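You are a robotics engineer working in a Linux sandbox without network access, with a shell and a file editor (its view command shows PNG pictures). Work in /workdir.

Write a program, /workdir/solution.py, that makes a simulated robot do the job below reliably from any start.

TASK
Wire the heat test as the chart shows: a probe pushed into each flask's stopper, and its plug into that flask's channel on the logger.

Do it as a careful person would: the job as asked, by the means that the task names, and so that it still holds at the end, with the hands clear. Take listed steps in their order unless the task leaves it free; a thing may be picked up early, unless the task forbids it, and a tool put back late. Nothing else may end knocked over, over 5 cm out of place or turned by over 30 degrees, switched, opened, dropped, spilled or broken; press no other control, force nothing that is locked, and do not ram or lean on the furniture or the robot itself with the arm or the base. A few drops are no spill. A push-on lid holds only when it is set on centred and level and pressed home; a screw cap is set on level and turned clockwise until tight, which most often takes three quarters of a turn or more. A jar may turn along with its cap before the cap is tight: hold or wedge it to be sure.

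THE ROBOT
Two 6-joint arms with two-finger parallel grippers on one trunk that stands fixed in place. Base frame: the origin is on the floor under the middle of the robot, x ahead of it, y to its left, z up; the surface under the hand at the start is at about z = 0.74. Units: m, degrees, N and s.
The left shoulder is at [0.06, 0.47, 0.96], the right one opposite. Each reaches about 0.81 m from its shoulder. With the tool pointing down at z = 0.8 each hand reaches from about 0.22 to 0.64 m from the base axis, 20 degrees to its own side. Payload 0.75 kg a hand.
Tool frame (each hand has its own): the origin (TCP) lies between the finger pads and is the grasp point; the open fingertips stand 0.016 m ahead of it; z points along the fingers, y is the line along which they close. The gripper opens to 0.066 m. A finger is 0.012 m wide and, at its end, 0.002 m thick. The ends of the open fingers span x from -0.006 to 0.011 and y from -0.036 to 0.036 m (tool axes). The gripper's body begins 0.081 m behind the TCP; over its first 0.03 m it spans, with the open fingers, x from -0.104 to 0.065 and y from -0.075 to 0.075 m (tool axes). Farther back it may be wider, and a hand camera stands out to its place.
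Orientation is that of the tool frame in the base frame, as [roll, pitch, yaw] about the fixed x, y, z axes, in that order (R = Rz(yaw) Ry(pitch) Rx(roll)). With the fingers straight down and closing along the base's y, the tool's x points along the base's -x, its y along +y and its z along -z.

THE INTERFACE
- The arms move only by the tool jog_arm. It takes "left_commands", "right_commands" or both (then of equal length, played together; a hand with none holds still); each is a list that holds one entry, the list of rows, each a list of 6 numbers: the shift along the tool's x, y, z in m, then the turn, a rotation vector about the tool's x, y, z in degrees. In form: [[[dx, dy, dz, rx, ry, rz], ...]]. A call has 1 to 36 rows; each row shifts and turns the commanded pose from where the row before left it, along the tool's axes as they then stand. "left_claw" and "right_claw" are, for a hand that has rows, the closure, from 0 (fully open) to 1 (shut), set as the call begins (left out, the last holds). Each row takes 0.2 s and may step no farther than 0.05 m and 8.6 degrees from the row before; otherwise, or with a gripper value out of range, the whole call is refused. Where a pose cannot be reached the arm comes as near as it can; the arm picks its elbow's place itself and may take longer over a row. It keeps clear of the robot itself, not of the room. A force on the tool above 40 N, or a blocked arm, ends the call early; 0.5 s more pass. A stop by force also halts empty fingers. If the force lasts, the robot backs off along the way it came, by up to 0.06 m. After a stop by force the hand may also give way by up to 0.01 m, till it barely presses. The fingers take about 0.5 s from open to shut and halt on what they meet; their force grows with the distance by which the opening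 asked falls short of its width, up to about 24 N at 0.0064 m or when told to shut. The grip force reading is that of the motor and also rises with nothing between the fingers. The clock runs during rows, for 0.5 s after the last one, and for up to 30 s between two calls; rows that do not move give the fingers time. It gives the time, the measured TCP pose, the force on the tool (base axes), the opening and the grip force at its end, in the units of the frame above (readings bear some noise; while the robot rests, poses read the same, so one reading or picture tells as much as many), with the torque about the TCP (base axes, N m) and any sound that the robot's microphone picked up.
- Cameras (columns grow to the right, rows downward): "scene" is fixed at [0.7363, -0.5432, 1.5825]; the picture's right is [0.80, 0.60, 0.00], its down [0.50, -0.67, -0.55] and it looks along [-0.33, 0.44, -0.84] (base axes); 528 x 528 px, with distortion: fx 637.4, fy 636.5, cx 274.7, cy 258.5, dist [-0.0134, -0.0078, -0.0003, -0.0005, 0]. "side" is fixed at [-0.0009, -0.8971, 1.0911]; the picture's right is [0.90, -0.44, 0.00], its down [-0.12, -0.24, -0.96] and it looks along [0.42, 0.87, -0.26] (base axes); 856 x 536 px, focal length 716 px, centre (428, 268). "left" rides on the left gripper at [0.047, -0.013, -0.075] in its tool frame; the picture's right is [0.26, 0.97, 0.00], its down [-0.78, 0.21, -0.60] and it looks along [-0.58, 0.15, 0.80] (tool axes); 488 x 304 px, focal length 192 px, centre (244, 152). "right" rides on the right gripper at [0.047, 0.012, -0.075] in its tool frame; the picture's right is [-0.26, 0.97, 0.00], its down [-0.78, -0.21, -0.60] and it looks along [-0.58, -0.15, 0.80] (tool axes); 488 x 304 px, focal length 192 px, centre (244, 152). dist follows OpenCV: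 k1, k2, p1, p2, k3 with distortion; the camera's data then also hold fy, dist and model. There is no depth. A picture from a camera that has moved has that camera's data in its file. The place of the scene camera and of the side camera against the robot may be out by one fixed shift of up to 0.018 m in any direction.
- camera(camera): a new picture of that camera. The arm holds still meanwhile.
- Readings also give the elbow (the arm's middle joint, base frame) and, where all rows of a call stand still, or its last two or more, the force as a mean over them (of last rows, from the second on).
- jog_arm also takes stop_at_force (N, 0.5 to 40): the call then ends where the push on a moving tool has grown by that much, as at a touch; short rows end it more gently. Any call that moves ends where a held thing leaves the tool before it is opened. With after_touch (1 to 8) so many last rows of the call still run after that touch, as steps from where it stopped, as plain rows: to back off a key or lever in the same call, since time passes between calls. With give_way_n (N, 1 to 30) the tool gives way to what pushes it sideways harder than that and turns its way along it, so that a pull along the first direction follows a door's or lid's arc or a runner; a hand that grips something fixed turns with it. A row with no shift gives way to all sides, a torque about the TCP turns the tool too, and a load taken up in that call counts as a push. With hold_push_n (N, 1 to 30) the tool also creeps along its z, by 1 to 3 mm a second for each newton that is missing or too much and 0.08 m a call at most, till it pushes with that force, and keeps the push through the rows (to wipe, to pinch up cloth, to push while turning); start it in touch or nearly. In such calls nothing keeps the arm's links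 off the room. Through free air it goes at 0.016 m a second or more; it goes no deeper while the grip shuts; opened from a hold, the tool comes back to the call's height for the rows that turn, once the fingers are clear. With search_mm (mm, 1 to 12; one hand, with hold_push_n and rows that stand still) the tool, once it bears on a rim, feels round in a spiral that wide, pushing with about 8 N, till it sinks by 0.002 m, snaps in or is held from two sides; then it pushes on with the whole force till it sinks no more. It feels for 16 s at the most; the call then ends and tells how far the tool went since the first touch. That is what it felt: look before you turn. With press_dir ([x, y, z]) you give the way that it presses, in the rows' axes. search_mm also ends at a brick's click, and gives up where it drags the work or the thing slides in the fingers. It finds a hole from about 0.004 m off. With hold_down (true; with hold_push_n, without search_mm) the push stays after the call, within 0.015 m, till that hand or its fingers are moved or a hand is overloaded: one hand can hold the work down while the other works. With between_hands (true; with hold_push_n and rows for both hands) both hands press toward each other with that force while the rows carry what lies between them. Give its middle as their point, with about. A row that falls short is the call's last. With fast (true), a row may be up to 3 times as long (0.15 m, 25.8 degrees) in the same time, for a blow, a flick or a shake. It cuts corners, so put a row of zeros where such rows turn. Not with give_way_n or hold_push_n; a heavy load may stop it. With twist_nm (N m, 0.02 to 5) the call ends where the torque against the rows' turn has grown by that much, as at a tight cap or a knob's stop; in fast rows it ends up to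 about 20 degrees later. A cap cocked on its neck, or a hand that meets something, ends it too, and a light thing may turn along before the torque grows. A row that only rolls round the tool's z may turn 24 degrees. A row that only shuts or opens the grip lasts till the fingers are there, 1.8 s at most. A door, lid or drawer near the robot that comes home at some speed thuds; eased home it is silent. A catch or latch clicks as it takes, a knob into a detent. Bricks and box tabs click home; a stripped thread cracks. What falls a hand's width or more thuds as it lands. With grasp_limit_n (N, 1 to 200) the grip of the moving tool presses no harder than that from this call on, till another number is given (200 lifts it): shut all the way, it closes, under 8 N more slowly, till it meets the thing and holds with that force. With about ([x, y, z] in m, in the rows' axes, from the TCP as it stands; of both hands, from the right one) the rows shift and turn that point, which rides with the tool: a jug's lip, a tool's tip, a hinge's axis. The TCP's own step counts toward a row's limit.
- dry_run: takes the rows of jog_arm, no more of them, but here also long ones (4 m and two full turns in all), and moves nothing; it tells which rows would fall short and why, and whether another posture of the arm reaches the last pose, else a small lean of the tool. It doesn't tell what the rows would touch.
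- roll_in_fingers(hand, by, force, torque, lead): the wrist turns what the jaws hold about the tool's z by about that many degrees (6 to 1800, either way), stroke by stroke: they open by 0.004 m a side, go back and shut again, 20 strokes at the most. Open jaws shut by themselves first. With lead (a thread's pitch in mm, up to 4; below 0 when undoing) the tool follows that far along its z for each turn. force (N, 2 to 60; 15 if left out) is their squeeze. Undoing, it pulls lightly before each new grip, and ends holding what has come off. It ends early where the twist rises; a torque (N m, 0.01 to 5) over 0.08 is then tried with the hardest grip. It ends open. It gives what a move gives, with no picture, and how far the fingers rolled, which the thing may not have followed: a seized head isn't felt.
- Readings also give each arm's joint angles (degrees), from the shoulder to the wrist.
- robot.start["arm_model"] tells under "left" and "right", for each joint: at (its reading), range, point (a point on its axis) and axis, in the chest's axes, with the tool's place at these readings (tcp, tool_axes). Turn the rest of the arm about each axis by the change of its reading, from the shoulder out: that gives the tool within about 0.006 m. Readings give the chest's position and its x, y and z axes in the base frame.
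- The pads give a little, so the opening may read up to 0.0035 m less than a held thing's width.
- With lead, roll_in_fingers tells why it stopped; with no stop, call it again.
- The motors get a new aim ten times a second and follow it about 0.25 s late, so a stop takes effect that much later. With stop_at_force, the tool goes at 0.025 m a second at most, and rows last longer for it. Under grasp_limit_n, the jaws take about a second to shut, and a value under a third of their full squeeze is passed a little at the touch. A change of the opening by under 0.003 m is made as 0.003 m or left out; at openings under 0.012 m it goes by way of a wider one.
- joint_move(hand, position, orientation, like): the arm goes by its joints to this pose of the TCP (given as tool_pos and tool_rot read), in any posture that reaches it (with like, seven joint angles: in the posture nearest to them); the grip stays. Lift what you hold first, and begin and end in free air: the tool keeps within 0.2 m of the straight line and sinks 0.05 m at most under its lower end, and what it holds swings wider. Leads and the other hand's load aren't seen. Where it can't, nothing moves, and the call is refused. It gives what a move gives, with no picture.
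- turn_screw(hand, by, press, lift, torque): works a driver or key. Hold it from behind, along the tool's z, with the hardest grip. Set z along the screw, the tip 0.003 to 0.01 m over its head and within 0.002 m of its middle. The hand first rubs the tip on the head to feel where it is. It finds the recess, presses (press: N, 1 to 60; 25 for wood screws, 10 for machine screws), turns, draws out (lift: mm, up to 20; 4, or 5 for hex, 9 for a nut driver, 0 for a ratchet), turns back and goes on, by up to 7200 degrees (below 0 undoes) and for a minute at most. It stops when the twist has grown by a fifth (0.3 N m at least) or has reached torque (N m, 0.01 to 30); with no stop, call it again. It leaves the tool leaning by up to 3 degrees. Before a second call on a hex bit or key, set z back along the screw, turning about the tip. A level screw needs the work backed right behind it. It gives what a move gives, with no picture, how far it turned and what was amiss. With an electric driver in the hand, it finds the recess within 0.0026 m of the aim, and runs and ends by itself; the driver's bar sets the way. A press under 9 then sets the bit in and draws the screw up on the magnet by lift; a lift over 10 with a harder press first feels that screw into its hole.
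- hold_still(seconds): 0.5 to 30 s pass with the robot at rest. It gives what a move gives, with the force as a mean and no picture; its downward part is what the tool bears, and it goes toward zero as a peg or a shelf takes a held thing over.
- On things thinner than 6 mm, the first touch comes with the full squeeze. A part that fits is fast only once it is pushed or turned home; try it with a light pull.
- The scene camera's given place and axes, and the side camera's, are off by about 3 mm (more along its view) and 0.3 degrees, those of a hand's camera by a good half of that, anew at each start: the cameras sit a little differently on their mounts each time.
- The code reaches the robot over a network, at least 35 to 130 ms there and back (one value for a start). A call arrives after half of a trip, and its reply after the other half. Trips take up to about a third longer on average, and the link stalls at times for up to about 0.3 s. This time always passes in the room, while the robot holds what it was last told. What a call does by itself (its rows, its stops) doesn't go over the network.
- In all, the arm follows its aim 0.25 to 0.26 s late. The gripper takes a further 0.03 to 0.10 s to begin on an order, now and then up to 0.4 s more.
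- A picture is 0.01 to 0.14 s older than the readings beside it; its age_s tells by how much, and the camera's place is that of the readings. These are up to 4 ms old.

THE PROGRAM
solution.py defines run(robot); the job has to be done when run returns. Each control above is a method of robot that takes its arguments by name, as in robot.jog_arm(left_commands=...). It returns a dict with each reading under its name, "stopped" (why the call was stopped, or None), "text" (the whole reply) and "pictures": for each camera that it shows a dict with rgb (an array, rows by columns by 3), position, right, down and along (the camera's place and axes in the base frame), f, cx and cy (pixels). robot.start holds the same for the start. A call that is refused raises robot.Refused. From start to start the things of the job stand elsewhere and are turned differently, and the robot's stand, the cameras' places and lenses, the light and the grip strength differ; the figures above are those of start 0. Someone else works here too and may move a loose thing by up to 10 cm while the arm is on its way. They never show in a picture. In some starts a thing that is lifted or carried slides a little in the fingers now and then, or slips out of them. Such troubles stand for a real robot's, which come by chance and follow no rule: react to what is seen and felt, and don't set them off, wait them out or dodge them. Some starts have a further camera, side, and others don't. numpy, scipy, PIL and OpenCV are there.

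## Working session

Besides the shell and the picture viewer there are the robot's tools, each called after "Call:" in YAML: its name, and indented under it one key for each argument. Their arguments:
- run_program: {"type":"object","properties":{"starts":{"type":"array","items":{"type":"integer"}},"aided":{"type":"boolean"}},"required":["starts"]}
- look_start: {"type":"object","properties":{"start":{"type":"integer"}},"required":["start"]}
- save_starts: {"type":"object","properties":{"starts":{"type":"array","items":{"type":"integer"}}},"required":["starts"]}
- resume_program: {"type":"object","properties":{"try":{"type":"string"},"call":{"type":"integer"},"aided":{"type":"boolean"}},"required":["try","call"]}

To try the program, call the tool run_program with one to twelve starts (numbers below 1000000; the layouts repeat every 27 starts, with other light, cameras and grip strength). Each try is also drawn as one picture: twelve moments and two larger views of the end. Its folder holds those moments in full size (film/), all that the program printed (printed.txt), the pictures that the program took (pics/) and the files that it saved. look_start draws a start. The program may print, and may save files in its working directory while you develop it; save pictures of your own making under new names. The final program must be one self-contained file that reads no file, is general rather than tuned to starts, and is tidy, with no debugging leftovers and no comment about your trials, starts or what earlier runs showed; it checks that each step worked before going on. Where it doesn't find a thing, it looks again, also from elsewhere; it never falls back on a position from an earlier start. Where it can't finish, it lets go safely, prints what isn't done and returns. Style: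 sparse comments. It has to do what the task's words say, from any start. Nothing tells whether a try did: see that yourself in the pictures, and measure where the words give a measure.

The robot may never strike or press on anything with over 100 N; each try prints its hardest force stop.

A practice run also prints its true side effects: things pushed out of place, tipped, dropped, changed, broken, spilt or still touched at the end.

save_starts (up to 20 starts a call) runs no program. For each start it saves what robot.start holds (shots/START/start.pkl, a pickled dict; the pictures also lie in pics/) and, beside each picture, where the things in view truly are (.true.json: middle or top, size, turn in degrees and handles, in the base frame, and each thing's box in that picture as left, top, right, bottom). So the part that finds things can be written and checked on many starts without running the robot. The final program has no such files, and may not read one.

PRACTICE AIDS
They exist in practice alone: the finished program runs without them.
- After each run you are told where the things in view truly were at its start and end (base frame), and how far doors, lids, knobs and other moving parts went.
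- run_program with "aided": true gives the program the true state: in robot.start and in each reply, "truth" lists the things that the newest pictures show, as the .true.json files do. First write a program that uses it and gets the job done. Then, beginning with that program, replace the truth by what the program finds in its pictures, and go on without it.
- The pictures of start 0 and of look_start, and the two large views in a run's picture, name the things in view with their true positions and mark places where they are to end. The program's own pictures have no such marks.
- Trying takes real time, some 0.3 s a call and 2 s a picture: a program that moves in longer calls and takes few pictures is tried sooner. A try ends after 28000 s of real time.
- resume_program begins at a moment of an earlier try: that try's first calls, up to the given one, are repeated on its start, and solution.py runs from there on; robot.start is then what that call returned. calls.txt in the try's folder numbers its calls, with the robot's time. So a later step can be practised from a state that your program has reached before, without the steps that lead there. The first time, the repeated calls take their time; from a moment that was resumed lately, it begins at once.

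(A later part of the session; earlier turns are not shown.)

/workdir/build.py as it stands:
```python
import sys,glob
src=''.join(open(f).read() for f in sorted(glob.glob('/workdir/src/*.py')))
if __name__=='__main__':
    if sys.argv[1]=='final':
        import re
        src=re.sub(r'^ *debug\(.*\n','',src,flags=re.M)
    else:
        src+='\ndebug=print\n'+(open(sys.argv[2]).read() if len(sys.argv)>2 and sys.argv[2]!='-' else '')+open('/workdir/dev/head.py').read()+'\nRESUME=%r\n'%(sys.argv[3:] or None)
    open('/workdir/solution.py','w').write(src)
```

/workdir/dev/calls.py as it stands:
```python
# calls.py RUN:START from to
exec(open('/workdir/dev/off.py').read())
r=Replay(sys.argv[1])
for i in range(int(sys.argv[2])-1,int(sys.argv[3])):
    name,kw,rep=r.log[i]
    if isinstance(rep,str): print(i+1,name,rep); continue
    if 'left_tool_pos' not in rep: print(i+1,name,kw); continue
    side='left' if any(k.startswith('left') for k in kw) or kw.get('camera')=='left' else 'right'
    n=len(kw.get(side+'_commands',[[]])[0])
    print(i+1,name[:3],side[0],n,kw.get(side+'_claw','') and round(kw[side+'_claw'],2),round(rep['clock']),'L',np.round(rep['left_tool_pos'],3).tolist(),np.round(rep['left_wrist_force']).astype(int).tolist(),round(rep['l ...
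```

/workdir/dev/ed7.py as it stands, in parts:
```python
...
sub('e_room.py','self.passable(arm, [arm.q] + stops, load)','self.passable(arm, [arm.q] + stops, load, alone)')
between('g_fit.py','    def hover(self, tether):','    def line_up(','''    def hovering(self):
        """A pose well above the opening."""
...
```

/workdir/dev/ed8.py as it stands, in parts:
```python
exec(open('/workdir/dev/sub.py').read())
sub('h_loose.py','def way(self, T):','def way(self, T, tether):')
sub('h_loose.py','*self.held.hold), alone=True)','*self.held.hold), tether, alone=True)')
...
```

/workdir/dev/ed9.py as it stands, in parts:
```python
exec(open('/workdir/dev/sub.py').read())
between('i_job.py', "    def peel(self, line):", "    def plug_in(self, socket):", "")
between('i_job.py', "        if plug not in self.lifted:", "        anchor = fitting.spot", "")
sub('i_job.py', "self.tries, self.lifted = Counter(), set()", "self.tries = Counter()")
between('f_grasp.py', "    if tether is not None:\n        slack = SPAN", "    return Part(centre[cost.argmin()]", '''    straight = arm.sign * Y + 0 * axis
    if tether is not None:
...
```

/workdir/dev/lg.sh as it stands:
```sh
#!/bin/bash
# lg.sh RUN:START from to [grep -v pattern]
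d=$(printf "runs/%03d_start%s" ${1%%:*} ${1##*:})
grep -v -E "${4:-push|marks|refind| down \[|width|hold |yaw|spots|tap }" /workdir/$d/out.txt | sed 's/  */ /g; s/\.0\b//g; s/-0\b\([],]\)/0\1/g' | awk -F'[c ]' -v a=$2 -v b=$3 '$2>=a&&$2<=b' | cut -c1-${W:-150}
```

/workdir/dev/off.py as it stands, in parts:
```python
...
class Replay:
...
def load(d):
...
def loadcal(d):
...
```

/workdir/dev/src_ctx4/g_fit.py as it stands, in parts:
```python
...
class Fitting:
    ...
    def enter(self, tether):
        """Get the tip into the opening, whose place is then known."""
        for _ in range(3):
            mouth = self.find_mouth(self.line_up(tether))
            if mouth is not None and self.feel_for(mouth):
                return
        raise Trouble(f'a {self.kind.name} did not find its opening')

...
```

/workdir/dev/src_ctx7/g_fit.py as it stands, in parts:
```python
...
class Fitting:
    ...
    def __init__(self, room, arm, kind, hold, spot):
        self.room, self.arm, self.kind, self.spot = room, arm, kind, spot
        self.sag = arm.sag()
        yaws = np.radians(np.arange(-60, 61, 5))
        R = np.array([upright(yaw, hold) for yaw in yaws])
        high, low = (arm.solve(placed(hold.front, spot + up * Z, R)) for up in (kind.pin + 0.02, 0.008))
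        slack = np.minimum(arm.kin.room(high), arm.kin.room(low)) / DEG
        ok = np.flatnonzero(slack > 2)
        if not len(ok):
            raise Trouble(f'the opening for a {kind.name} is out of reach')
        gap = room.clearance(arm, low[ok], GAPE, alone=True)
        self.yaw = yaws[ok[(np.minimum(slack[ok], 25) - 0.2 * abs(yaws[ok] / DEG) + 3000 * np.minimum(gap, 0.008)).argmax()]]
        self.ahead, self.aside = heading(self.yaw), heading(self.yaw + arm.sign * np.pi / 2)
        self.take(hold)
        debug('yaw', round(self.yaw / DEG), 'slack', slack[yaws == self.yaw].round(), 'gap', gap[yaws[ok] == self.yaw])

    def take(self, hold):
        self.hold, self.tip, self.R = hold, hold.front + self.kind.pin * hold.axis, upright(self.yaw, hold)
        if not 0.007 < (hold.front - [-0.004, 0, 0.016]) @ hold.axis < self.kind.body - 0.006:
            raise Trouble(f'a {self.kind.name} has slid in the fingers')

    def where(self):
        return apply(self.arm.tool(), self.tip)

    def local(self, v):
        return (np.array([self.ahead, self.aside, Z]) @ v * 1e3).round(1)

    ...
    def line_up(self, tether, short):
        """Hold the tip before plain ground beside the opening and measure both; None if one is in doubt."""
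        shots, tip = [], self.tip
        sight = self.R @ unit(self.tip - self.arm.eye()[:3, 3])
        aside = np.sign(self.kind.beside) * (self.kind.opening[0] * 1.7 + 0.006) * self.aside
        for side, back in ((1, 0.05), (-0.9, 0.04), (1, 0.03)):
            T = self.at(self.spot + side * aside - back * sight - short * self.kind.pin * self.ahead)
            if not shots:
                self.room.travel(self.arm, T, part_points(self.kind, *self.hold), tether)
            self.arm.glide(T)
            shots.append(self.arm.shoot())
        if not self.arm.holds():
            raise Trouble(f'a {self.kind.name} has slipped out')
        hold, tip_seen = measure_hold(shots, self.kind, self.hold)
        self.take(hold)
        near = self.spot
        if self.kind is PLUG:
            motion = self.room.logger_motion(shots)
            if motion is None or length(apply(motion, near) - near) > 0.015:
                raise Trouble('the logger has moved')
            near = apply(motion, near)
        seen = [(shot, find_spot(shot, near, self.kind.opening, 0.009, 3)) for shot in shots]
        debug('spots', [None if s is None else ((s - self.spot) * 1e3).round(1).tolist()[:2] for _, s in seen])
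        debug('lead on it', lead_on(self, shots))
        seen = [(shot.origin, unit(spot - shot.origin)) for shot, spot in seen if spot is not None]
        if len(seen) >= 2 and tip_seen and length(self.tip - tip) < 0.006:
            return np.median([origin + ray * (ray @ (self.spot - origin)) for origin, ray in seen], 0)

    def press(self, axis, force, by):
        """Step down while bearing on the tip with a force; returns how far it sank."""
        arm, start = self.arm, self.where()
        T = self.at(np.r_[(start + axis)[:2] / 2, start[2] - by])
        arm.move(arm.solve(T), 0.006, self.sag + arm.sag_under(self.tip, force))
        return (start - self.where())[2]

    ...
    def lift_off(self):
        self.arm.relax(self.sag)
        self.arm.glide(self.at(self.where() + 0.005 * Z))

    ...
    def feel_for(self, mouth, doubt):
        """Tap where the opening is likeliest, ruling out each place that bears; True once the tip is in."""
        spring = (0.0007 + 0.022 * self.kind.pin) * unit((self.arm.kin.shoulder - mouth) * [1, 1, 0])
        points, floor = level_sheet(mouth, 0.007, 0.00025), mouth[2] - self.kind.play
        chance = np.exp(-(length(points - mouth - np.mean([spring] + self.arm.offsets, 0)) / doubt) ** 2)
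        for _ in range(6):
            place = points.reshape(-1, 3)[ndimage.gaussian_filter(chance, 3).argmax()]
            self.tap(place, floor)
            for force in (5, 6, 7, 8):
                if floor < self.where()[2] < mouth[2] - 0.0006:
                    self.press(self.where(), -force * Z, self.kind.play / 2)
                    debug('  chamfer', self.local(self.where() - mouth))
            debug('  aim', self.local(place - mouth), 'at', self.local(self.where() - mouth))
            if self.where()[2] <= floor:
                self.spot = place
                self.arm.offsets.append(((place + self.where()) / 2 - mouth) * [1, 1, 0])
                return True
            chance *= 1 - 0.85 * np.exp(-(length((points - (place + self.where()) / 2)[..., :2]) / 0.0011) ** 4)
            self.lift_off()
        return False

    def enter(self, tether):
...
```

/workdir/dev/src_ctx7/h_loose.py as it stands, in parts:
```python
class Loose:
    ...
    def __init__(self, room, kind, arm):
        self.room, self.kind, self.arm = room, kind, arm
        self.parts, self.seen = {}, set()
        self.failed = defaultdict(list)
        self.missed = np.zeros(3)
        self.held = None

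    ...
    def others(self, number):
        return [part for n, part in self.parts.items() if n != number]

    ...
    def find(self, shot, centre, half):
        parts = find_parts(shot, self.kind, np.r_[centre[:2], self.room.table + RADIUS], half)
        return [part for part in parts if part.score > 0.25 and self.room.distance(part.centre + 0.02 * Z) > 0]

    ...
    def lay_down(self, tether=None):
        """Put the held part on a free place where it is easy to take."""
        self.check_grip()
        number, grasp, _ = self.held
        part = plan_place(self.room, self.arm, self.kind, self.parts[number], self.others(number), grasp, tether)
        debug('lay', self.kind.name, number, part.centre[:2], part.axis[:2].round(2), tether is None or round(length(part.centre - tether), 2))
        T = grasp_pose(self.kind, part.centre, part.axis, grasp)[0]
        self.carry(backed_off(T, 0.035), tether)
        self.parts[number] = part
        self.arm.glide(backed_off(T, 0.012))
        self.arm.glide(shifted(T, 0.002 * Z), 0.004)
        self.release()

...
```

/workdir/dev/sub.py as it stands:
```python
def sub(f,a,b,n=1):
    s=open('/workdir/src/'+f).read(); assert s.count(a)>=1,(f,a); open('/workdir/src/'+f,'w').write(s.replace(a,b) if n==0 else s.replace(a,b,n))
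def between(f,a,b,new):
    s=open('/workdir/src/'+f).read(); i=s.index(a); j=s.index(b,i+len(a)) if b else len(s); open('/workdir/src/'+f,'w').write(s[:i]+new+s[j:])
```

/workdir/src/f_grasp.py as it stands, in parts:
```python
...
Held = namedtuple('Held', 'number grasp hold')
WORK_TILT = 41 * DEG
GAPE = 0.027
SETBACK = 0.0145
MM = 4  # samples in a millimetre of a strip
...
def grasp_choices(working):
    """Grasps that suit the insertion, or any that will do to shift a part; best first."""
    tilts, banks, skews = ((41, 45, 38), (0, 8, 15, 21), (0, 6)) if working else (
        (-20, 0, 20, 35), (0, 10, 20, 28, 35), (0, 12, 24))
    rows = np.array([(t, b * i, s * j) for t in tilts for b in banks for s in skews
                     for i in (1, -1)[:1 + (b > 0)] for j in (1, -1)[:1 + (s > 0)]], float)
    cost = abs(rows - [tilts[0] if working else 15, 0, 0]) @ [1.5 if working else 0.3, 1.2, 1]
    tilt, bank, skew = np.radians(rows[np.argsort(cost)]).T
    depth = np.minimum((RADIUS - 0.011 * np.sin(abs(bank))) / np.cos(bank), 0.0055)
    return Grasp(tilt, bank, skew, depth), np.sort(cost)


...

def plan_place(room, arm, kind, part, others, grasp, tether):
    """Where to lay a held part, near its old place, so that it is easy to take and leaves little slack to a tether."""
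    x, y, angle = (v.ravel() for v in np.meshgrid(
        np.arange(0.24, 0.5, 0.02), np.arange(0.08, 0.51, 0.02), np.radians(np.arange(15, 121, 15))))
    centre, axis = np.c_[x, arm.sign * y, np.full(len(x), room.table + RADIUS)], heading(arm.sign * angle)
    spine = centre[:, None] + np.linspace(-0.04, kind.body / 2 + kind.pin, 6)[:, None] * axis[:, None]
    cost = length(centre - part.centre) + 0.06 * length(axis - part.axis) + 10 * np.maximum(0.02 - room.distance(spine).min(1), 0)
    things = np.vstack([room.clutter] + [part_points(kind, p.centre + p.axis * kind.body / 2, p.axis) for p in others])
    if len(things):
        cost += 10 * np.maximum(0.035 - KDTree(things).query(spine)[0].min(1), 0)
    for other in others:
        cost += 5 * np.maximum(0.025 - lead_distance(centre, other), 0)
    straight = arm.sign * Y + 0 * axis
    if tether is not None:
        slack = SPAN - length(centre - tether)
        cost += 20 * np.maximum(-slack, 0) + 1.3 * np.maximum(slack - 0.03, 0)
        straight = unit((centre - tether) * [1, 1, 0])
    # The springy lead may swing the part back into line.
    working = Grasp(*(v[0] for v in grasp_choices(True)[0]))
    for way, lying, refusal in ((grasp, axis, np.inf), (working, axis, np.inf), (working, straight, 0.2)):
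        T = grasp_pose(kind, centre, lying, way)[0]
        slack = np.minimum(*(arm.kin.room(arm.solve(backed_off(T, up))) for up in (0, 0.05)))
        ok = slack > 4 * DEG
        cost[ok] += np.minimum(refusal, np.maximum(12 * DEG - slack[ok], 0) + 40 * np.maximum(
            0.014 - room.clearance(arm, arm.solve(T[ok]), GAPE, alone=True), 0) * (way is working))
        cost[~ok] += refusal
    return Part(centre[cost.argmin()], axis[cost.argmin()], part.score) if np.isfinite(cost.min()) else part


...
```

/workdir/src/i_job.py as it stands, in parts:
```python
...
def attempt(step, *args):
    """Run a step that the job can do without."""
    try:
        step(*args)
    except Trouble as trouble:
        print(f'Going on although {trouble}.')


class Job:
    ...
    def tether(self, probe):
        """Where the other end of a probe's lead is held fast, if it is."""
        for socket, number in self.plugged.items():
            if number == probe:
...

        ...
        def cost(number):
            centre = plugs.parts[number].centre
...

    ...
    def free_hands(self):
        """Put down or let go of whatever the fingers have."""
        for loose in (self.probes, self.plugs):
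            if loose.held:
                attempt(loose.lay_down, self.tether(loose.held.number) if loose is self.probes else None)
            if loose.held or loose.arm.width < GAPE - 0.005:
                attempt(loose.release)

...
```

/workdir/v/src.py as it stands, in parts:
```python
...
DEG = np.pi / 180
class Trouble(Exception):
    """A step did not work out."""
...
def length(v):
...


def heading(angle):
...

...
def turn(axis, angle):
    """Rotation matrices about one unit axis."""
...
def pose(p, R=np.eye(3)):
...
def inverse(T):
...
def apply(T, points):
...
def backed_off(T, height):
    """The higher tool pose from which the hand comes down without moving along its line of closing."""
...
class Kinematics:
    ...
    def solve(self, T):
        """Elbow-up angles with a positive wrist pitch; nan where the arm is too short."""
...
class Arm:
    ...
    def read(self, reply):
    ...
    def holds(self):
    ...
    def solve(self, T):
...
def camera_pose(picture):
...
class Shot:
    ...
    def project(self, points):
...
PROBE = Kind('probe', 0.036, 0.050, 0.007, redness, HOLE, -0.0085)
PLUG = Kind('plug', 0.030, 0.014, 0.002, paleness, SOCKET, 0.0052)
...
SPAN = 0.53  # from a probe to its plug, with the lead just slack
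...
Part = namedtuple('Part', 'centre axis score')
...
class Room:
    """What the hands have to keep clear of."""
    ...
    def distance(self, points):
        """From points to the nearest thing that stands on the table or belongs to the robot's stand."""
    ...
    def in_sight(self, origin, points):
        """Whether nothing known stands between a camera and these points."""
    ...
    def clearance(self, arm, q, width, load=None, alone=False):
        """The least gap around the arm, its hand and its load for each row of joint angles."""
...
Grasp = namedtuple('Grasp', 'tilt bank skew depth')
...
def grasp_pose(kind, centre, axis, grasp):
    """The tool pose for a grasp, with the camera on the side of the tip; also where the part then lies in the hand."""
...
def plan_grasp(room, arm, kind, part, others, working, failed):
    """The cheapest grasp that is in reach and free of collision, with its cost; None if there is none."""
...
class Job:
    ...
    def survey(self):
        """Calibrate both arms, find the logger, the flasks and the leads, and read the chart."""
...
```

View /workdir/v/a.png

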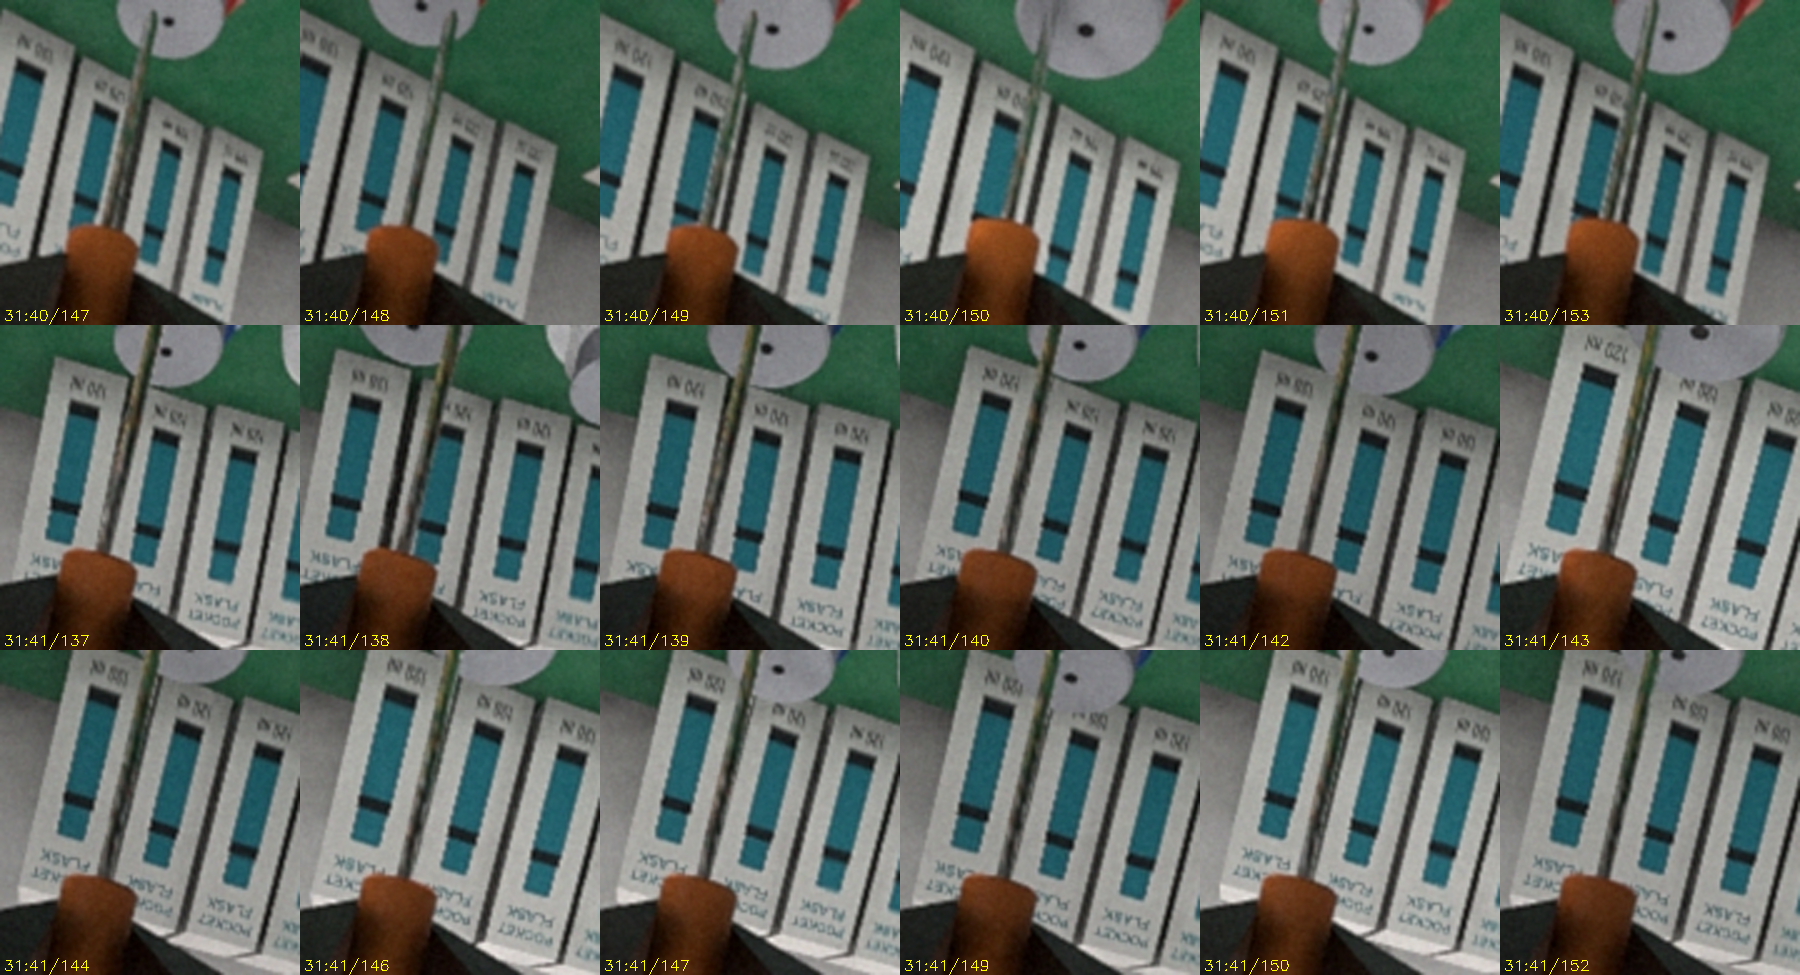

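```bash
cd /workdir && cat dev/off.py; cat src/c_shot.py | head -75; ls shots | tr '\n' ' '; ls runs | tr '\n' ' ' | cut -c1-1500
```

```text
import sys,glob,pickle,json,time
sys.path.insert(0,'/workdir')
from build import src
exec(compile(src,'/workdir/v/src.py','exec')); open('/workdir/v/src.py','w').write(src)
debug=print
np.set_printoptions(precision=4,suppress=True,linewidth=200)
class End(Exception): pass
class Replay:
    class Refused(Exception): pass
    def __init__(s,d):
        s.dir=glob.glob("/workdir/runs/"+(f"{int(d):03d}_*" if ":" not in str(d) else "%03d_start%s"%(int(d.split(":")[0]),d.split(":")[1])))[0]; s.start,s.log=pickle.load(open(s.dir+'/rec.pkl','rb')); s.i=0; s.npic=0
    def reply(s,i):
        r=s.log[i][2]
        if isinstance(r,str): raise s.Refused(r)
        r=dict(r); r['pictures']={k:{**p,'rgb':cv2.imdecode(p['rgb'],1)} for k,p in r['pictures'].items()}; return r
    def pics(s): return [(i,k,p) for i,l in enumerate(s.log) if l[0]=='camera' for k,p in s.reply(i)['pictures'].items()]
    def __getattr__(s,name):
        def call(**kw):
            if s.i>=len(s.log) or s.log[s.i][0]!=name: raise End((s.i,name))
            s.i+=1; s.npic+=name=='camera'; s.last=s.reply(s.i-1); return s.last
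        return call
def show(ims,cols=3,scale=1,name='a',labels=None):
    ims=[cv2.resize(np.ascontiguousarray(i if i.ndim==3 else np.dstack([i]*3)).clip(0,255).astype('uint8'),None,fx=scale,fy=scale,interpolation=cv2.INTER_CUBIC if scale>1 else cv2.INTER_AREA) for i in ims]
    for k,i in enumerate(ims): cv2.putText(i,str(k if labels is None else labels[k]),(3,i.shape[0]-5),0,0.5,(255,255,0),1)
    H=max(i.shape[0] for i in ims);W=max(i.shape[1] for i in ims)
    ims=[cv2.copyMakeBorder(i,0,H-i.shape[0],0,W-i.shape[1],0) for i in ims]
    while len(ims)%cols: ims.append(ims[0]*0)
    cv2.imwrite(f'/workdir/v/{name}.png',np.vstack([np.hstack(ims[i:i+cols]) for i in range(0,len(ims),cols)])[...,::-1])
def load(d):
    r=Replay(d); arms=[Arm(r,s) for s in('left','right')]; shots=[]
    for i,(name,kw,rep) in enumerate(r.log):
        if name=='camera' and kw['camera'] in('left','right'):
            a=arms[kw['camera']=='right']; p=r.reply(i)['pictures'][a.side]
            if a.mount is None: a.mount=inverse(a.kin.tool(a.q))@camera_pose(p)
            s=Shot(a,p); s.truth=rep.get('truth'); s.call=i; shots.append(s)
        elif isinstance(rep,dict) and 'left_tool_pos' in rep:
            for a in arms: a.read(rep)
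    return r,arms,shots
def grid(x0,x1,y0,y1,z,res):
    Xs,Ys=np.meshgrid(np.arange(x1,x0,-res),np.arange(y1,y0,-res),indexing='ij'); return np.dstack([Xs,Ys,Xs*0+z])
import io,contextlib,os
def loadcal(d):
    r,arms,shots=load(d); f=r.dir+'/cal.pkl'
    if os.path.exists(f):
        for a,c in zip(arms,pickle.load(open(f,'rb'))): a.calibration=c
    else:
        with contextlib.redirect_stdout(io.StringIO()): calibrate(arms,shots[:26])
        pickle.dump([a.calibration for a in arms],open(f,'wb'))
    for s in shots: s.locate()
    return r,arms,shots


def camera_pose(picture):
    axes = np.c_[picture['right'], picture['down'], picture['along']]
    return pose(picture['position'], Rotation.from_matrix(axes).as_matrix())


class Shot:
    """A picture of a hand camera."""

    def __init__(self, arm, picture):
        self.arm, self.width = arm, arm.width
        self.rgb = np.asarray(picture['rgb'], np.float32)
        self.f, self.centre = picture['f'], np.array([picture['cx'] - 0.5, picture['cy'] - 0.5])
        self.q = arm.kin.solve(camera_pose(picture) @ inverse(arm.mount))
        self.locate()

    def locate(self):
        self.tool = self.arm.tool(self.q)
        self.pose = self.tool @ self.arm.eye()
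        self.origin = self.pose[:3, 3]

    def sight(self, pixels):
        """Lines of sight in the camera's frame."""
        flat = (np.asarray(pixels) - self.centre) / self.f
        return unit(np.concatenate([flat, np.ones_like(flat[..., :1])], -1))

    def rays(self, pixels):
        return self.sight(pixels) @ self.pose[:3, :3].T

    def project(self, points):
        p = (points - self.origin) @ self.pose[:3, :3]
        return self.centre + self.f * p[..., :2] / np.maximum(p[..., 2:], 1e-3)

    def at_height(self, pixels, z):
        rays = self.rays(pixels)
        return self.origin + rays * (z - self.origin[2]) / rays[..., 2:]

    def free(self, pixels):
        """Which pixels lie in the picture and clear of the fingers."""
        eye = self.arm.eye()
        rays, (x, y, z) = self.sight(pixels) @ eye[:3, :3].T, eye[:3, 3]
        near = (0.015 - 0.36 * z - x) / np.minimum(rays[..., 0] + 0.36 * rays[..., 2], -1e-3)
        far = (-0.010 + 0.36 * z - x) / np.minimum(rays[..., 0] - 0.36 * rays[..., 2], -1e-3)
        aside = np.maximum(*(abs(y + t * rays[..., 1]) - 0.08 * (0.016 - z - t * rays[..., 2]) for t in (near, far)))
        inside = (abs(pixels - self.centre) < self.centre - 1).all(-1)
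        return inside & ((z + near * rays[..., 2] > 0.021) | (aside < self.width / 2 - 0.0003))

    def sees(self, points):
        return self.free(self.project(points))

    def sample(self, points, image=None):
        """Colours where these points appear."""
        pixels = self.project(points).astype(np.float32)
        image = self.rgb if image is None else image
        grid = pixels if pixels.ndim == 3 else pixels.reshape(-1, 1, 2)
        values = cv2.remap(image, grid, None, cv2.INTER_LINEAR, borderMode=cv2.BORDER_REPLICATE)
        return values.reshape(pixels.shape[:-1] + image.shape[2:])


def features(shot):
    grey = np.sqrt(shot.rgb.mean(2) * 255).astype(np.uint8)
    sift = cv2.SIFT_create(contrastThreshold=0.02, enable_precise_upscale=True)
    points, words = sift.detectAndCompute(grey, None)
    pixels = np.array([p.pt for p in points])
    keep = shot.free(pixels) & shot.free(pixels + [0, 6]) & np.array([p.size < 9 for p in points])
    words = words[keep]
    return shot.sight(pixels[keep]), np.sqrt(words / words.sum(1, keepdims=True))


def calibrate(arms, shots):
    """Fit joint offsets, base shifts and camera mounts so that matched lines of sight meet.

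    Returns the points where they meet.
    """
0 1 10 11 12 13 14 15 16 17 18 19 2 20 21 22 23 24 25 26 3 4 5 6 7 8 9 003_start0 004_start0 005_start21 006_start21 007_start21 008_start21 009_start0 009_start10 009_start20 009_start3 010_start21 011_start15 012_start15 013_start15 014_start15 015_start15 016_start15 017_start15 018_start15 019_start15 020_start0 020_start10 020_start20 020_start3 021_start20 022_start10 022_start20 022_start3 022_start7 023_start1 023_start11 023_start2 023_start3 023_start4 023_start5 023_start6 023_start7 023_start8 023_start9 024_start1 024_start5 024_start7 025_start2 025_start23 025_start5 025_start7 026_start5 027_start5 028_start5 029_start5 030_start5 031_start39 031_start40 031_start41 031_start43 
```

```bash
cd /workdir && cat > dev/t33.py <<'EOF'
exec(open('/workdir/dev/off.py').read())
for d in sorted(glob.glob('/workdir/shots/*'),key=lambda s:int(s.split('/')[-1])):
    st=pickle.load(open(d+'/start.pkl','rb')); p=st['pictures']['left']
    R=Rotation.from_euler('xyz',st['left_tool_rot'],degrees=True).as_matrix(); T=pose(st['left_tool_pos'],R)
    M=inverse(T)@camera_pose(p); rows=[]
    for tilt,sb in((38,0.0145),(41,0.0145),(45,0.0145),(41,0.012),(44,0.012)):
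        SETBACK=sb
        h=grasp_pose(PROBE,Z,X,Grasp(tilt*DEG,0,0,0.0055))[1]; q=apply(inverse(M),h.front+0.05*h.axis); rows.append(round(p['cy']+p['f']*q[1]/q[2],1))
    print(d.split('/')[-1],p['rgb'].shape,round(p['f']),p['cy'],M[:3,3],M[:3,2].round(3),rows)
EOF
python3 dev/t33.py
```

```text
0 (304, 488, 3) 192 152.0 [ 0.0468 -0.0126 -0.0758] [-0.576  0.152  0.803] [np.float64(10.0), np.float64(14.2), np.float64(19.9), np.float64(18.3), np.float64(22.3)]
1 (304, 488, 3) 192 152.0 [ 0.0468 -0.0128 -0.0755] [-0.576  0.153  0.803] [np.float64(9.8), np.float64(14.0), np.float64(19.7), np.float64(18.2), np.float64(22.2)]
2 (304, 488, 3) 192 152.0 [ 0.0469 -0.012  -0.0754] [-0.577  0.153  0.802] [np.float64(9.4), np.float64(13.6), np.float64(19.3), np.float64(17.8), np.float64(21.8)]
3 (304, 488, 3) 192 152.0 [ 0.0474 -0.0125 -0.0754] [-0.577  0.154  0.802] [np.float64(10.6), np.float64(14.8), np.float64(20.4), np.float64(18.9), np.float64(22.8)]
4 (304, 488, 3) 192 152.0 [ 0.0473 -0.0124 -0.0757] [-0.575  0.152  0.804] [np.float64(11.0), np.float64(15.2), np.float64(20.8), np.float64(19.3), np.float64(23.2)]
5 (304, 488, 3) 192 152.0 [ 0.0474 -0.0123 -0.0756] [-0.578  0.152  0.802] [np.float64(10.4), np.float64(14.5), np.float64(20.2), np.float64(18.7), np.float64(22.6)]
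6 (304, 488, 3) 192 152.0 [ 0.047  -0.0127 -0.0752] [-0.576  0.153  0.803] [np.float64(10.3), np.float64(14.5), np.float64(20.2), np.float64(18.6), np.float64(22.6)]
7 (304, 488, 3) 192 152.0 [ 0.0472 -0.0123 -0.0752] [-0.576  0.154  0.803] [np.float64(10.2), np.float64(14.4), np.float64(20.1), np.float64(18.6), np.float64(22.5)]
8 (304, 488, 3) 192 152.0 [ 0.0474 -0.0127 -0.0759] [-0.576  0.152  0.803] [np.float64(11.2), np.float64(15.3), np.float64(20.9), np.float64(19.5), np.float64(23.4)]
9 (304, 488, 3) 192 152.0 [ 0.047  -0.0127 -0.0755] [-0.577  0.152  0.803] [np.float64(10.0), np.float64(14.2), np.float64(19.9), np.float64(18.4), np.float64(22.3)]
10 (304, 488, 3) 192 152.0 [ 0.0472 -0.0124 -0.0755] [-0.577  0.153  0.803] [np.float64(10.3), np.float64(14.5), np.float64(20.1), np.float64(18.6), np.float64(22.6)]
11 (304, 488, 3) 192 152.0 [ 0.0473 -0.0122 -0.0756] [-0.578  0.151  0.802] [np.float64(10.2), np.float64(14.3), np.float64(20.0), np.float64(18.5), np.float64(22.5)]
12 (304, 488, 3) 192 152.0 [ 0.0471 -0.0123 -0.0754] [-0.578  0.152  0.802] [np.float64(9.6), np.float64(13.9), np.float64(19.6), np.float64(18.0), np.float64(22.0)]
13 (304, 488, 3) 192 152.0 [ 0.0474 -0.0128 -0.0757] [-0.578  0.153  0.802] [np.float64(10.5), np.float64(14.7), np.float64(20.3), np.float64(18.8), np.float64(22.8)]
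14 (304, 488, 3) 192 152.0 [ 0.0471 -0.0124 -0.0757] [-0.576  0.153  0.803] [np.float64(10.4), np.float64(14.6), np.float64(20.3), np.float64(18.7), np.float64(22.7)]
15 (304, 488, 3) 192 152.0 [ 0.0471 -0.0124 -0.0754] [-0.577  0.152  0.802] [np.float64(9.9), np.float64(14.1), np.float64(19.8), np.float64(18.2), np.float64(22.2)]
16 (304, 488, 3) 192 152.0 [ 0.0473 -0.0127 -0.0757] [-0.578  0.152  0.802] [np.float64(10.4), np.float64(14.6), np.float64(20.2), np.float64(18.7), np.float64(22.7)]
17 (304, 488, 3) 192 152.0 [ 0.0472 -0.0128 -0.0751] [-0.577  0.152  0.802] [np.float64(10.3), np.float64(14.5), np.float64(20.2), np.float64(18.7), np.float64(22.6)]
18 (304, 488, 3) 192 152.0 [ 0.047  -0.0127 -0.0756] [-0.576  0.154  0.803] [np.float64(10.0), np.float64(14.2), np.float64(19.9), np.float64(18.4), np.float64(22.3)]
19 (304, 488, 3) 192 152.0 [ 0.0469 -0.0125 -0.0756] [-0.576  0.153  0.803] [np.float64(10.0), np.float64(14.2), np.float64(19.9), np.float64(18.3), np.float64(22.3)]
20 (304, 488, 3) 192 152.0 [ 0.0472 -0.0122 -0.0757] [-0.577  0.153  0.802] [np.float64(10.2), np.float64(14.3), np.float64(20.0), np.float64(18.5), np.float64(22.4)]
21 (304, 488, 3) 192 152.0 [ 0.0469 -0.0124 -0.0756] [-0.576  0.153  0.803] [np.float64(9.7), np.float64(13.9), np.float64(19.6), np.float64(18.0), np.float64(22.0)]
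22 (304, 488, 3) 192 152.0 [ 0.0468 -0.012  -0.0756] [-0.578  0.154  0.802] [np.float64(8.6), np.float64(12.9), np.float64(18.6), np.float64(17.0), np.float64(21.0)]
23 (304, 488, 3) 192 152.0 [ 0.0467 -0.0124 -0.0755] [-0.577  0.153  0.803] [np.float64(9.2), np.float64(13.4), np.float64(19.2), np.float64(17.6), np.float64(21.6)]
24 (304, 488, 3) 192 152.0 [ 0.0471 -0.0125 -0.0757] [-0.576  0.153  0.803] [np.float64(10.4), np.float64(14.6), np.float64(20.3), np.float64(18.8), np.float64(22.7)]
25 (304, 488, 3) 192 152.0 [ 0.0474 -0.0124 -0.0756] [-0.576  0.154  0.803] [np.float64(10.7), np.float64(14.9), np.float64(20.5), np.float64(19.0), np.float64(22.9)]
26 (304, 488, 3) 192 152.0 [ 0.047  -0.0125 -0.0757] [-0.578  0.155  0.801] [np.float64(9.4), np.float64(13.6), np.float64(19.3), np.float64(17.8), np.float64(21.7)]
```

```bash
cd /workdir && cat > dev/t34.py <<'EOF'
import re,glob,sys
for d in sorted(glob.glob('/workdir/runs/023_*')+glob.glob('/workdir/runs/031_*')+glob.glob('/workdir/runs/03[2-9]_*')):
    kind=None; ch=[]; tap=None
    for l in open(d+'/out.txt'):
        l=re.sub(' +',' ',l.strip())
        if 'marks' in l: kind='probe' if float(re.findall(r'-?[\d.]+',l.split('marks')[1])[0])<-33.3 else 'plug'
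        if '] tap' in l: tap=l.split('tap')[1]; ch=[]
        if 'chamfer' in l: ch.append(l.split('chamfer')[1])
        if '] aim' in l and ch and kind==sys.argv[1]: print(d[-7:],l.split(']')[0],'tap',tap,'|',l.split('aim')[1].split('at')[0],''.join(ch))
EOF
python3 dev/t34.py probe | cut -c1-200
```

```text
start11 [c735 p135 tap  [ 0.8 0.9 -0.7] [-0.8 -1.3 9.6] |  [-1.9 0.8 0. ]   [ 0.5 1.6 -0.3]
start11 [c758 p135 tap  [ 1.2 -0.8 -0.6] [-1.8 -1.3 10.9] |  [-2.2 1.4 0. ]   [-0.2 0.5 -0.7] [ 1.2 -0.8 -0.5]
_start2 [c599 p104 tap  [ 0.3 -0.2 -0.7] [ 1.4 -0.4 5.8] |  [-1.5 -0.5 0. ]   [-0.5 -1. -0.7] [-1. -0.9 -0.7] [-0.8 -0.9 -0.8] [-0.5 -1.1 -0.8]
start43 [c713 p120 tap  [ 0.8 -0.2 -0.6] [-0.2 1.8 6.6] |  [-2.8 0.5 0. ]   [-1.4 0.3 -0.7] [-1.1 -0.1 -1. ] [ 0.4 -0.7 -0.5]
start43 [c964 p154 tap  [ 0.2 0.3 -0.6] [-0.1 0.6 9.5] |  [-1.1 1.1 0. ]   [ 0.7 1. -0.7] [ 1.2 1.4 -0.7] [ 2.3 1.7 -0.6] [ 3.8 2.1 -0.9]
start43 [c989 p154 tap  [ 1.8 0.4 -0.8] [ 4.4 -1. 9. ] |  [-1.9 1.7 0. ]   [ 1. 2.6 -1. ] [ 2.8 2.6 -1.1] [ 4.7 2.9 -1.5] [ 7.1 3.5 -2.1]
start43 [c1004 p154 tap  [ 0.5 0.3 -2.9] [2.1 0.9 9.7] |  [-1.9 1.7 0. ]   [ 0.4 1.3 -3.7] [ 2.3 0.9 -4.6] [ 5. 0.3 -5.7] [ 7.5 0.9 -7.7]
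```

```bash
cd /workdir && cat > dev/t35.py <<'EOF'
exec(open('/workdir/dev/off.py').read())
debug=lambda *a:None
r,arms,shots=loadcal('31:39')
room=Room(arms); room.table=0.742
arm=arms[1]
for x in (0.24,0.28,0.32,0.36,0.40,0.44):
    row=[]
    for y in (-0.1,-0.16,-0.22,-0.28,-0.34,-0.40,-0.46):
        ok=[a for a in range(-30,200,10) if (p:=plan_grasp(room,arm,PLUG,Part(np.array([x,y,0.7495]),heading(-a*DEG),1),[],True,[])) and p[1]<32]
        row.append('%4d..%3d'%(min(ok),max(ok)) if ok else '   none  ')
    print(x,' '.join(row))
EOF
OMP_NUM_THREADS=1 python3 dev/t35.py
```

```text
0.24  100..190  100..190  100..190  100..190  100..190  100..190  100..190
0.28   70..190   70..190   70..190   70..190   70..190   70..190   70..190
0.32   40..190   40..190   40..190   40..190   40..190   40..190   40..190
0.36  -30..190  -30..190  -30..190  -30..190  -30..190  -30..190  -30..190
0.4  -30..190  -30..190  -30..190  -30..190  -30..190  -30..190  -30..190
0.44  -30.. 70  -30..190  -30..190  -30..190  -30..190  -30..190  -30..190
```

```bash
cd /workdir && dev/lg.sh 31:41 520 620 'push|chamfer|tap|aim|marks|pin |hold \[|refind|down \[|width|spots|lead on|mouth' | cut -c1-130; python3 dev/calls.py 31:41 594 604 | cut -c1-170
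```

```text
[c522 p101] scan plug 1 looks; {1: [0, -1]} 1
[c522 p101] == grasp plug 1 [ 0.2804 -0.3008] [-0. -1.] [41. 0. 0.]
[c533 p103] partner {3: 2, 2: 3, 0: 1, 4: 4, 1: 0}
[c535 p104] yaw -5 slack [25.] gap [0.0088]
[c537 p105] scan probe 1 looks; {0: [2, -17], 1: [0, 0], 2: [0, 0], 3: [0, 0], 4: [0, -1]} 5
[c537 p105] == grasp probe 0 [0.2303 0.3354] [0. 1.] [ 0. -10. 0.]
[c546 p107] hold out [0.36 0.24 0.99] 0.03
[c547 p107] carry plug [ 0.34 -0.29 0.82] 0.64 [ 2.8 5.7 -3.4]
[c548 p107] carry plug [ 0.39 -0.28 0.85] 0.64 [ 2.6 6.6 -2.8]
[c549 p107] carry plug [ 0.42 -0.26 0.9 ] 0.63 [ 1.5 7. -3.1]
[c550 p107] carry plug [ 0.44 -0.23 0.94] 0.63 [ 0.4 11.5 -2. ]
[c551 p107] carry probe [0.27 0.3 0.8 ] 0.58 [-0.7 0.1 -3.2]
[c552 p107] carry probe [0.3 0.28 0.84] 0.54 [ 0. -1.4 -3.5]
[c553 p107] carry probe [0.33 0.26 0.89] 0.51 [-0.1 0.8 -2.9]
[c554 p107] carry probe [0.35 0.24 0.94] 0.48 [-0.2 0.2 -3. ]
[c555 p107] carry probe [0.36 0.24 0.99] 0.48 [ 1.5 -0.7 -2.8]
[c562 p110] logger 0.51 [-2. 0.] 0
[c597 p112] seat True 0.8
[c597 p112] lay probe 0 [0.38 0.26] [0.26 0.97] 0.53
[c598 p112] Going on although no free way for the left hand.
[c605 p114] scan probe 2 looks; {0: [119, -137], 1: [0, 0], 2: [0, 0], 3: [0, 0], 4: [0, -1]} 5
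[c605 p114] plans 4 6
[c605 p114] == grasp probe 4 [0.3364 0.2441] [0.2 0.98] [41. 0. 0.]
[c616 p117] yaw 0 slack [34.] gap [0.015]
594 jog r 4  783 L [0.361, 0.241, 1.012] [1, 1, 0] 12.6 R [0.452, -0.232, 0.816] [4, 3, -4] 26.6  
595 jog r 3  784 L [0.361, 0.241, 1.012] [1, 0, 0] 12.6 R [0.412, -0.232, 0.828] [4, 2, -5] 26.6  
596 jog r 4 0.0 785 L [0.361, 0.241, 1.012] [1, -1, 0] 12.6 R [0.412, -0.233, 0.829] [3, 3, -5] 65.9  
597 camera {'camera': 'right'}
598 jog r 18  793 L [0.361, 0.241, 1.012] [1, -1, 0] 12.6 R [0.299, -0.428, 1.079] [1, 0, -3] 65.9  
599 jog l 4 0.59 798 L [0.361, 0.241, 1.012] [0, 0, 0] 26.6 R [0.298, -0.427, 1.08] [2, 0, -3] 65.9  
600 jog r 1  798 L [0.361, 0.241, 1.012] [0, 0, 0] 26.6 R [0.299, -0.425, 1.082] [-3, -1, -3] 65.9  
601 jog l 4 0.0 800 L [0.361, 0.241, 1.013] [0, 0, -2] 65.9 R [0.299, -0.425, 1.082] [-3, -1, -3] 65.9  
602 jog l 5  802 L [0.259, 0.33, 0.964] [3, -3, 1] 65.9 R [0.299, -0.425, 1.082] [-3, -1, -2] 65.9  
603 camera {'camera': 'left'}
604 jog l 3  806 L [0.256, 0.404, 0.962] [2, -2, 1] 65.9 R [0.299, -0.425, 1.083] [-2, -2, -2] 65.9  
```

```bash
cd /workdir && cat > dev/ed10.py <<'EOF'
exec(open('/workdir/dev/sub.py').read())
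sub('f_grasp.py','WORK_TILT = 41 * DEG\n','')
sub('f_grasp.py','((41, 45, 38), (0, 8, 15, 21), (0, 6))','((43, 46, 40), (0, 8, 15, 21), (0, 6))')
sub('f_grasp.py','SETBACK = 0.0145','SETBACK = 0.014')
sub('f_grasp.py','def plan_place(room, arm, kind, part, others, grasp, tether):','def plan_place(room, arm, kind, part, others, grasp, tether, tried):')
between('f_grasp.py', "    straight = arm.sign * Y", "    return Part(centre[cost.argmin()]", '''    for place in tried:
        cost += 0.15 * np.exp(-(length(centre - place) / 0.05) ** 2)
    if tether is not None:
        slack = SPAN - length(centre - tether)
        cost += 20 * np.maximum(-slack, 0) + 1.3 * np.maximum(slack - 0.03, 0)
    # The springy lead may swing the part round once it is let go.
    working = Grasp(*(v[0] for v in grasp_choices(True)[0]))
    for way, swing, refusal in ((grasp, 0, np.inf), (working, 0, np.inf), (working, -25, 0.06), (working, 25, 0.06)):
        T = grasp_pose(kind, centre, axis @ turn(Z, swing * DEG), way)[0]
        slack = np.minimum(*(arm.kin.room(arm.solve(backed_off(T, up))) for up in (0, 0.05)))
        ok = (slack > 4 * DEG) & np.isfinite(cost)
        if ok.any():
            gap = room.clearance(arm, arm.solve(backed_off(T[ok], 0.015 if way is grasp else 0.003)), GAPE, alone=True)
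            cost[ok] += np.minimum(refusal, np.maximum(12 * DEG - slack[ok], 0) + 40 * np.maximum(0.014 - gap, 0))
        cost[~ok] += refusal
''')
sub('h_loose.py','''        self.failed = defaultdict(list)
''','''        self.failed, self.laid = defaultdict(list), defaultdict(list)
''')
sub('h_loose.py','''self.others(number), grasp, tether)
''','''self.others(number), grasp, tether, self.laid[number])
        self.laid[number].append(part.centre)
''')
sub('h_loose.py','''        if not self.arm.holds():
            raise Trouble(f'a {self.kind.name} has slipped out')
''','''        if not self.arm.holds():
            self.held = None
            raise Trouble(f'a {self.kind.name} has slipped out')
''')
sub('h_loose.py','''part.score > 0.25 and self.room.distance(part.centre + 0.02 * Z) > 0]''','''part.score > 0.25 and self.room.in_sight(shot.origin, part.centre)]''')
sub('i_job.py','''            if loose.held:
                attempt(loose.lay_down, self.tether(loose.held.number) if loose is self.probes else None)
''','''            for _ in range(3):
                if loose.held:
                    attempt(loose.lay_down, self.tether(loose.held.number) if loose is self.probes else None)
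''')
between('g_fit.py','''            if motion is None or length(apply(motion, near) - near) > 0.015:''','''        seen = [(shot, find_spot''','''            if motion is None:
                raise Trouble('the logger has moved')
            near = apply(motion, near)
            if length(near - self.spot) > 0.012:
                self.room.sockets, self.spot = apply(motion, self.room.sockets), near
                return None
''')
between('g_fit.py','''            for force in (5, 6, 7, 8):''','''            chance *= 1 - 0.85''','''            for force in (5, 6, 7, 8):
                if floor < self.where()[2] < mouth[2] - 0.3 * self.kind.play and length((self.where() - place)[:2]) < 0.003:
                    self.press(self.where(), -force * Z, self.kind.play / 2)
                    debug('  chamfer', self.local(self.where() - mouth))
            debug('  aim', self.local(place - mouth), 'at', self.local(self.where() - mouth))
            if length((self.where() - place)[:2]) > 0.0045:  # the part has turned in the fingers
                self.lift_off()
                return False
            if self.where()[2] <= floor:
                self.spot = place
                self.arm.offsets.append(((place + self.where()) / 2 - mouth) * [1, 1, 0])
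                return True
''')
sub('g_fit.py','''        self.take(hold)
        near = self.spot
''','''        self.take(hold)
        debug('tip at', shots[0].project(apply(shots[0].tool, self.tip)).round())
        near = self.spot
''')
EOF
python3 dev/ed10.py && grep -n "WORK_TILT" src/*.py; python3 dev/t34.py plug | cut -c1-200 | tail -30
```

```text
_start1 [c119 p36 tap  [ 0.3 -1.3 -0.6] [-6.3 -5.9 9.5] |  [-1. 0.2 0. ]   [-0.8 -1.2 -0.7] [-0.7 -1.2 -0.7] [-0.7 -1.2 -0.8] [-0.8 -1.2 -1. ]
_start1 [c243 p53 tap  [ 0.5 -1.6 -0.6] [-3.5 -1.1 7.8] |  [-0.3 0.2 0. ]   [ 0.2 -1.4 -0.6] [ 0.3 -1.5 -0.7] [ 0.3 -1.6 -0.7] [ 0.4 -1.5 -0.8]
_start1 [c646 p83 tap  [ 1.8 0.1 -0.9] [-4.3 -2.2 8.3] |  [-1.3 1.5 0. ]   [ 0.7 1.6 -1. ] [ 0.6 1.6 -1. ] [ 1.2 1.5 -1.4] [ 1.4 1.6 -1.5]
_start3 [c110 p36 tap  [ 0.1 -1.7 -1.4] [-0.6 -0.6 8. ] |  [-0.3 0.1 0. ]   [-1.1 -1.6 -2.6]
_start3 [c184 p47 tap  [-0.4 -1.3 -1.9] [-2.8 -2.1 7.4] |  [-1. -0.1 0. ]   [-1.7 -1.3 -4.4]
_start4 [c327 p73 tap  [ 1.6 -0.3 -1. ] [ 0.8 -1.4 6.5] |  [1.2 0.2 0. ]   [ 3.3 -0.6 -3.9]
_start6 [c273 p58 tap  [ 0.7 -1.4 -1.2] [-0.1 0.4 5.9] |  [-1.5 -0. 0. ]   [-0.8 -2.1 -3.5]
_start6 [c384 p71 tap  [ 0.3 -1. -0.8] [-5.3 -3.1 10.6] |  [-0.3 0.2 0. ]   [-1.6 -1. -2.7]
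_start9 [c239 p40 tap  [-0.7 -1.9 -1.8] [-5. -4.6 7.1] |  [-1.8 0.7 0. ]   [-3.3 -1. -3.7]
_start9 [c614 p72 tap  [ 1. -1. -0.7] [-8.1 -7.4 11. ] |  [-1.7 -0.6 0. ]   [-0.6 -1.4 -0.6]
_start9 [c859 p88 tap  [ 0.7 -1.5 -1.3] [-5.9 -2.2 11. ] |  [-1.9 0.7 0. ]   [-1.1 -0.9 -1.3] [-0.8 -0.7 -1.3] [-0.6 -0.8 -1.3] [-2.1 -1. -7. ]
start40 [c134 p40 tap  [ 1. -0.9 -1.9] [4.6 5.8 5. ] |  [-0.9 0.5 0. ]   [ 0.5 -0.6 -4.4]
start40 [c491 p100 tap  [ 1.1 0.2 -1.1] [-7.4 -6.4 12. ] |  [-0.2 0. 0. ]   [ 0.9 0.2 -1.1] [-0.2 0.6 -4.2]
start41 [c582 p111 tap  [ 1.8 0.3 -1.8] [6.2 2.2 6.1] |  [-0.5 0.3 0. ]   [ 1.6 0.3 -4.1]
```

```bash
cd /workdir && cat > dev/t36.py <<'EOF'
exec(open('/workdir/dev/off.py').read())
debug=lambda *a:None
r=Replay('31:39'); job=Job(r); job.survey()
room=job.room; L=job.plugs
t=time.time()
for g in (Grasp(20*DEG,0,0,0.0055),Grasp(0,-10*DEG,0,0.0055)):
  tried=[]
  for k in range(3):
    p=plan_place(room,L.arm,PLUG,Part(np.array([0.3975,-0.3137,0.749]),np.array([-0.47,-0.88,0]),1),L.others(2),g,None,tried); tried.append(p.centre); print(p,time.time()-t)
L=job.probes
for s in range(6):
    p=plan_place(room,L.arm,PROBE,L.parts[4],L.others(4),Grasp(0,-10*DEG,0,0.0055),room.sockets[s]+0.042*Z,[]); print(s,p,length(p.centre-room.sockets[s]-0.042*Z),time.time()-t)
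EOF
OMP_NUM_THREADS=1 python3 dev/t36.py; python3 build.py dev
```

```text
Part(centre=array([ 0.4   , -0.32  ,  0.7493]), axis=array([ 0., -1., -0.]), score=1) 1.7670435905456543
Part(centre=array([ 0.3   , -0.34  ,  0.7493]), axis=array([-0.5  , -0.866, -0.   ]), score=1) 4.37157416343689
Part(centre=array([ 0.4   , -0.24  ,  0.7493]), axis=array([ 0.866, -0.5  , -0.   ]), score=1) 6.46842360496521
Part(centre=array([ 0.4   , -0.32  ,  0.7493]), axis=array([ 0., -1., -0.]), score=1) 8.429515361785889
Part(centre=array([ 0.3   , -0.34  ,  0.7493]), axis=array([-0.5  , -0.866, -0.   ]), score=1) 9.886059522628784
Part(centre=array([ 0.4   , -0.24  ,  0.7493]), axis=array([ 0.866, -0.5  , -0.   ]), score=1) 11.266276597976685
0 Part(centre=array([0.4   , 0.5   , 0.7493]), axis=array([0.2588, 0.9659, 0.    ]), score=np.float64(0.9341568732431471)) 0.49937774793011297 12.975247383117676
1 Part(centre=array([0.36  , 0.46  , 0.7493]), axis=array([0., 1., 0.]), score=np.float64(0.9341568732431471)) 0.503599738266877 14.690728425979614
2 Part(centre=array([0.36  , 0.44  , 0.7493]), axis=array([0.2588, 0.9659, 0.    ]), score=np.float64(0.9341568732431471)) 0.522103793043754 16.465291023254395
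3 Part(centre=array([0.34  , 0.4   , 0.7493]), axis=array([0.5  , 0.866, 0.   ]), score=np.float64(0.9341568732431471)) 0.5255404890876447 18.255871772766113
4 Part(centre=array([0.3   , 0.3   , 0.7493]), axis=array([0.2588, 0.9659, 0.    ]), score=np.float64(0.9341568732431471)) 0.48101660965719556 20.027090311050415
5 Part(centre=array([0.3   , 0.3   , 0.7493]), axis=array([0.2588, 0.9659, 0.    ]), score=np.float64(0.9341568732431471)) 0.5179581838014334 22.055005073547363
```

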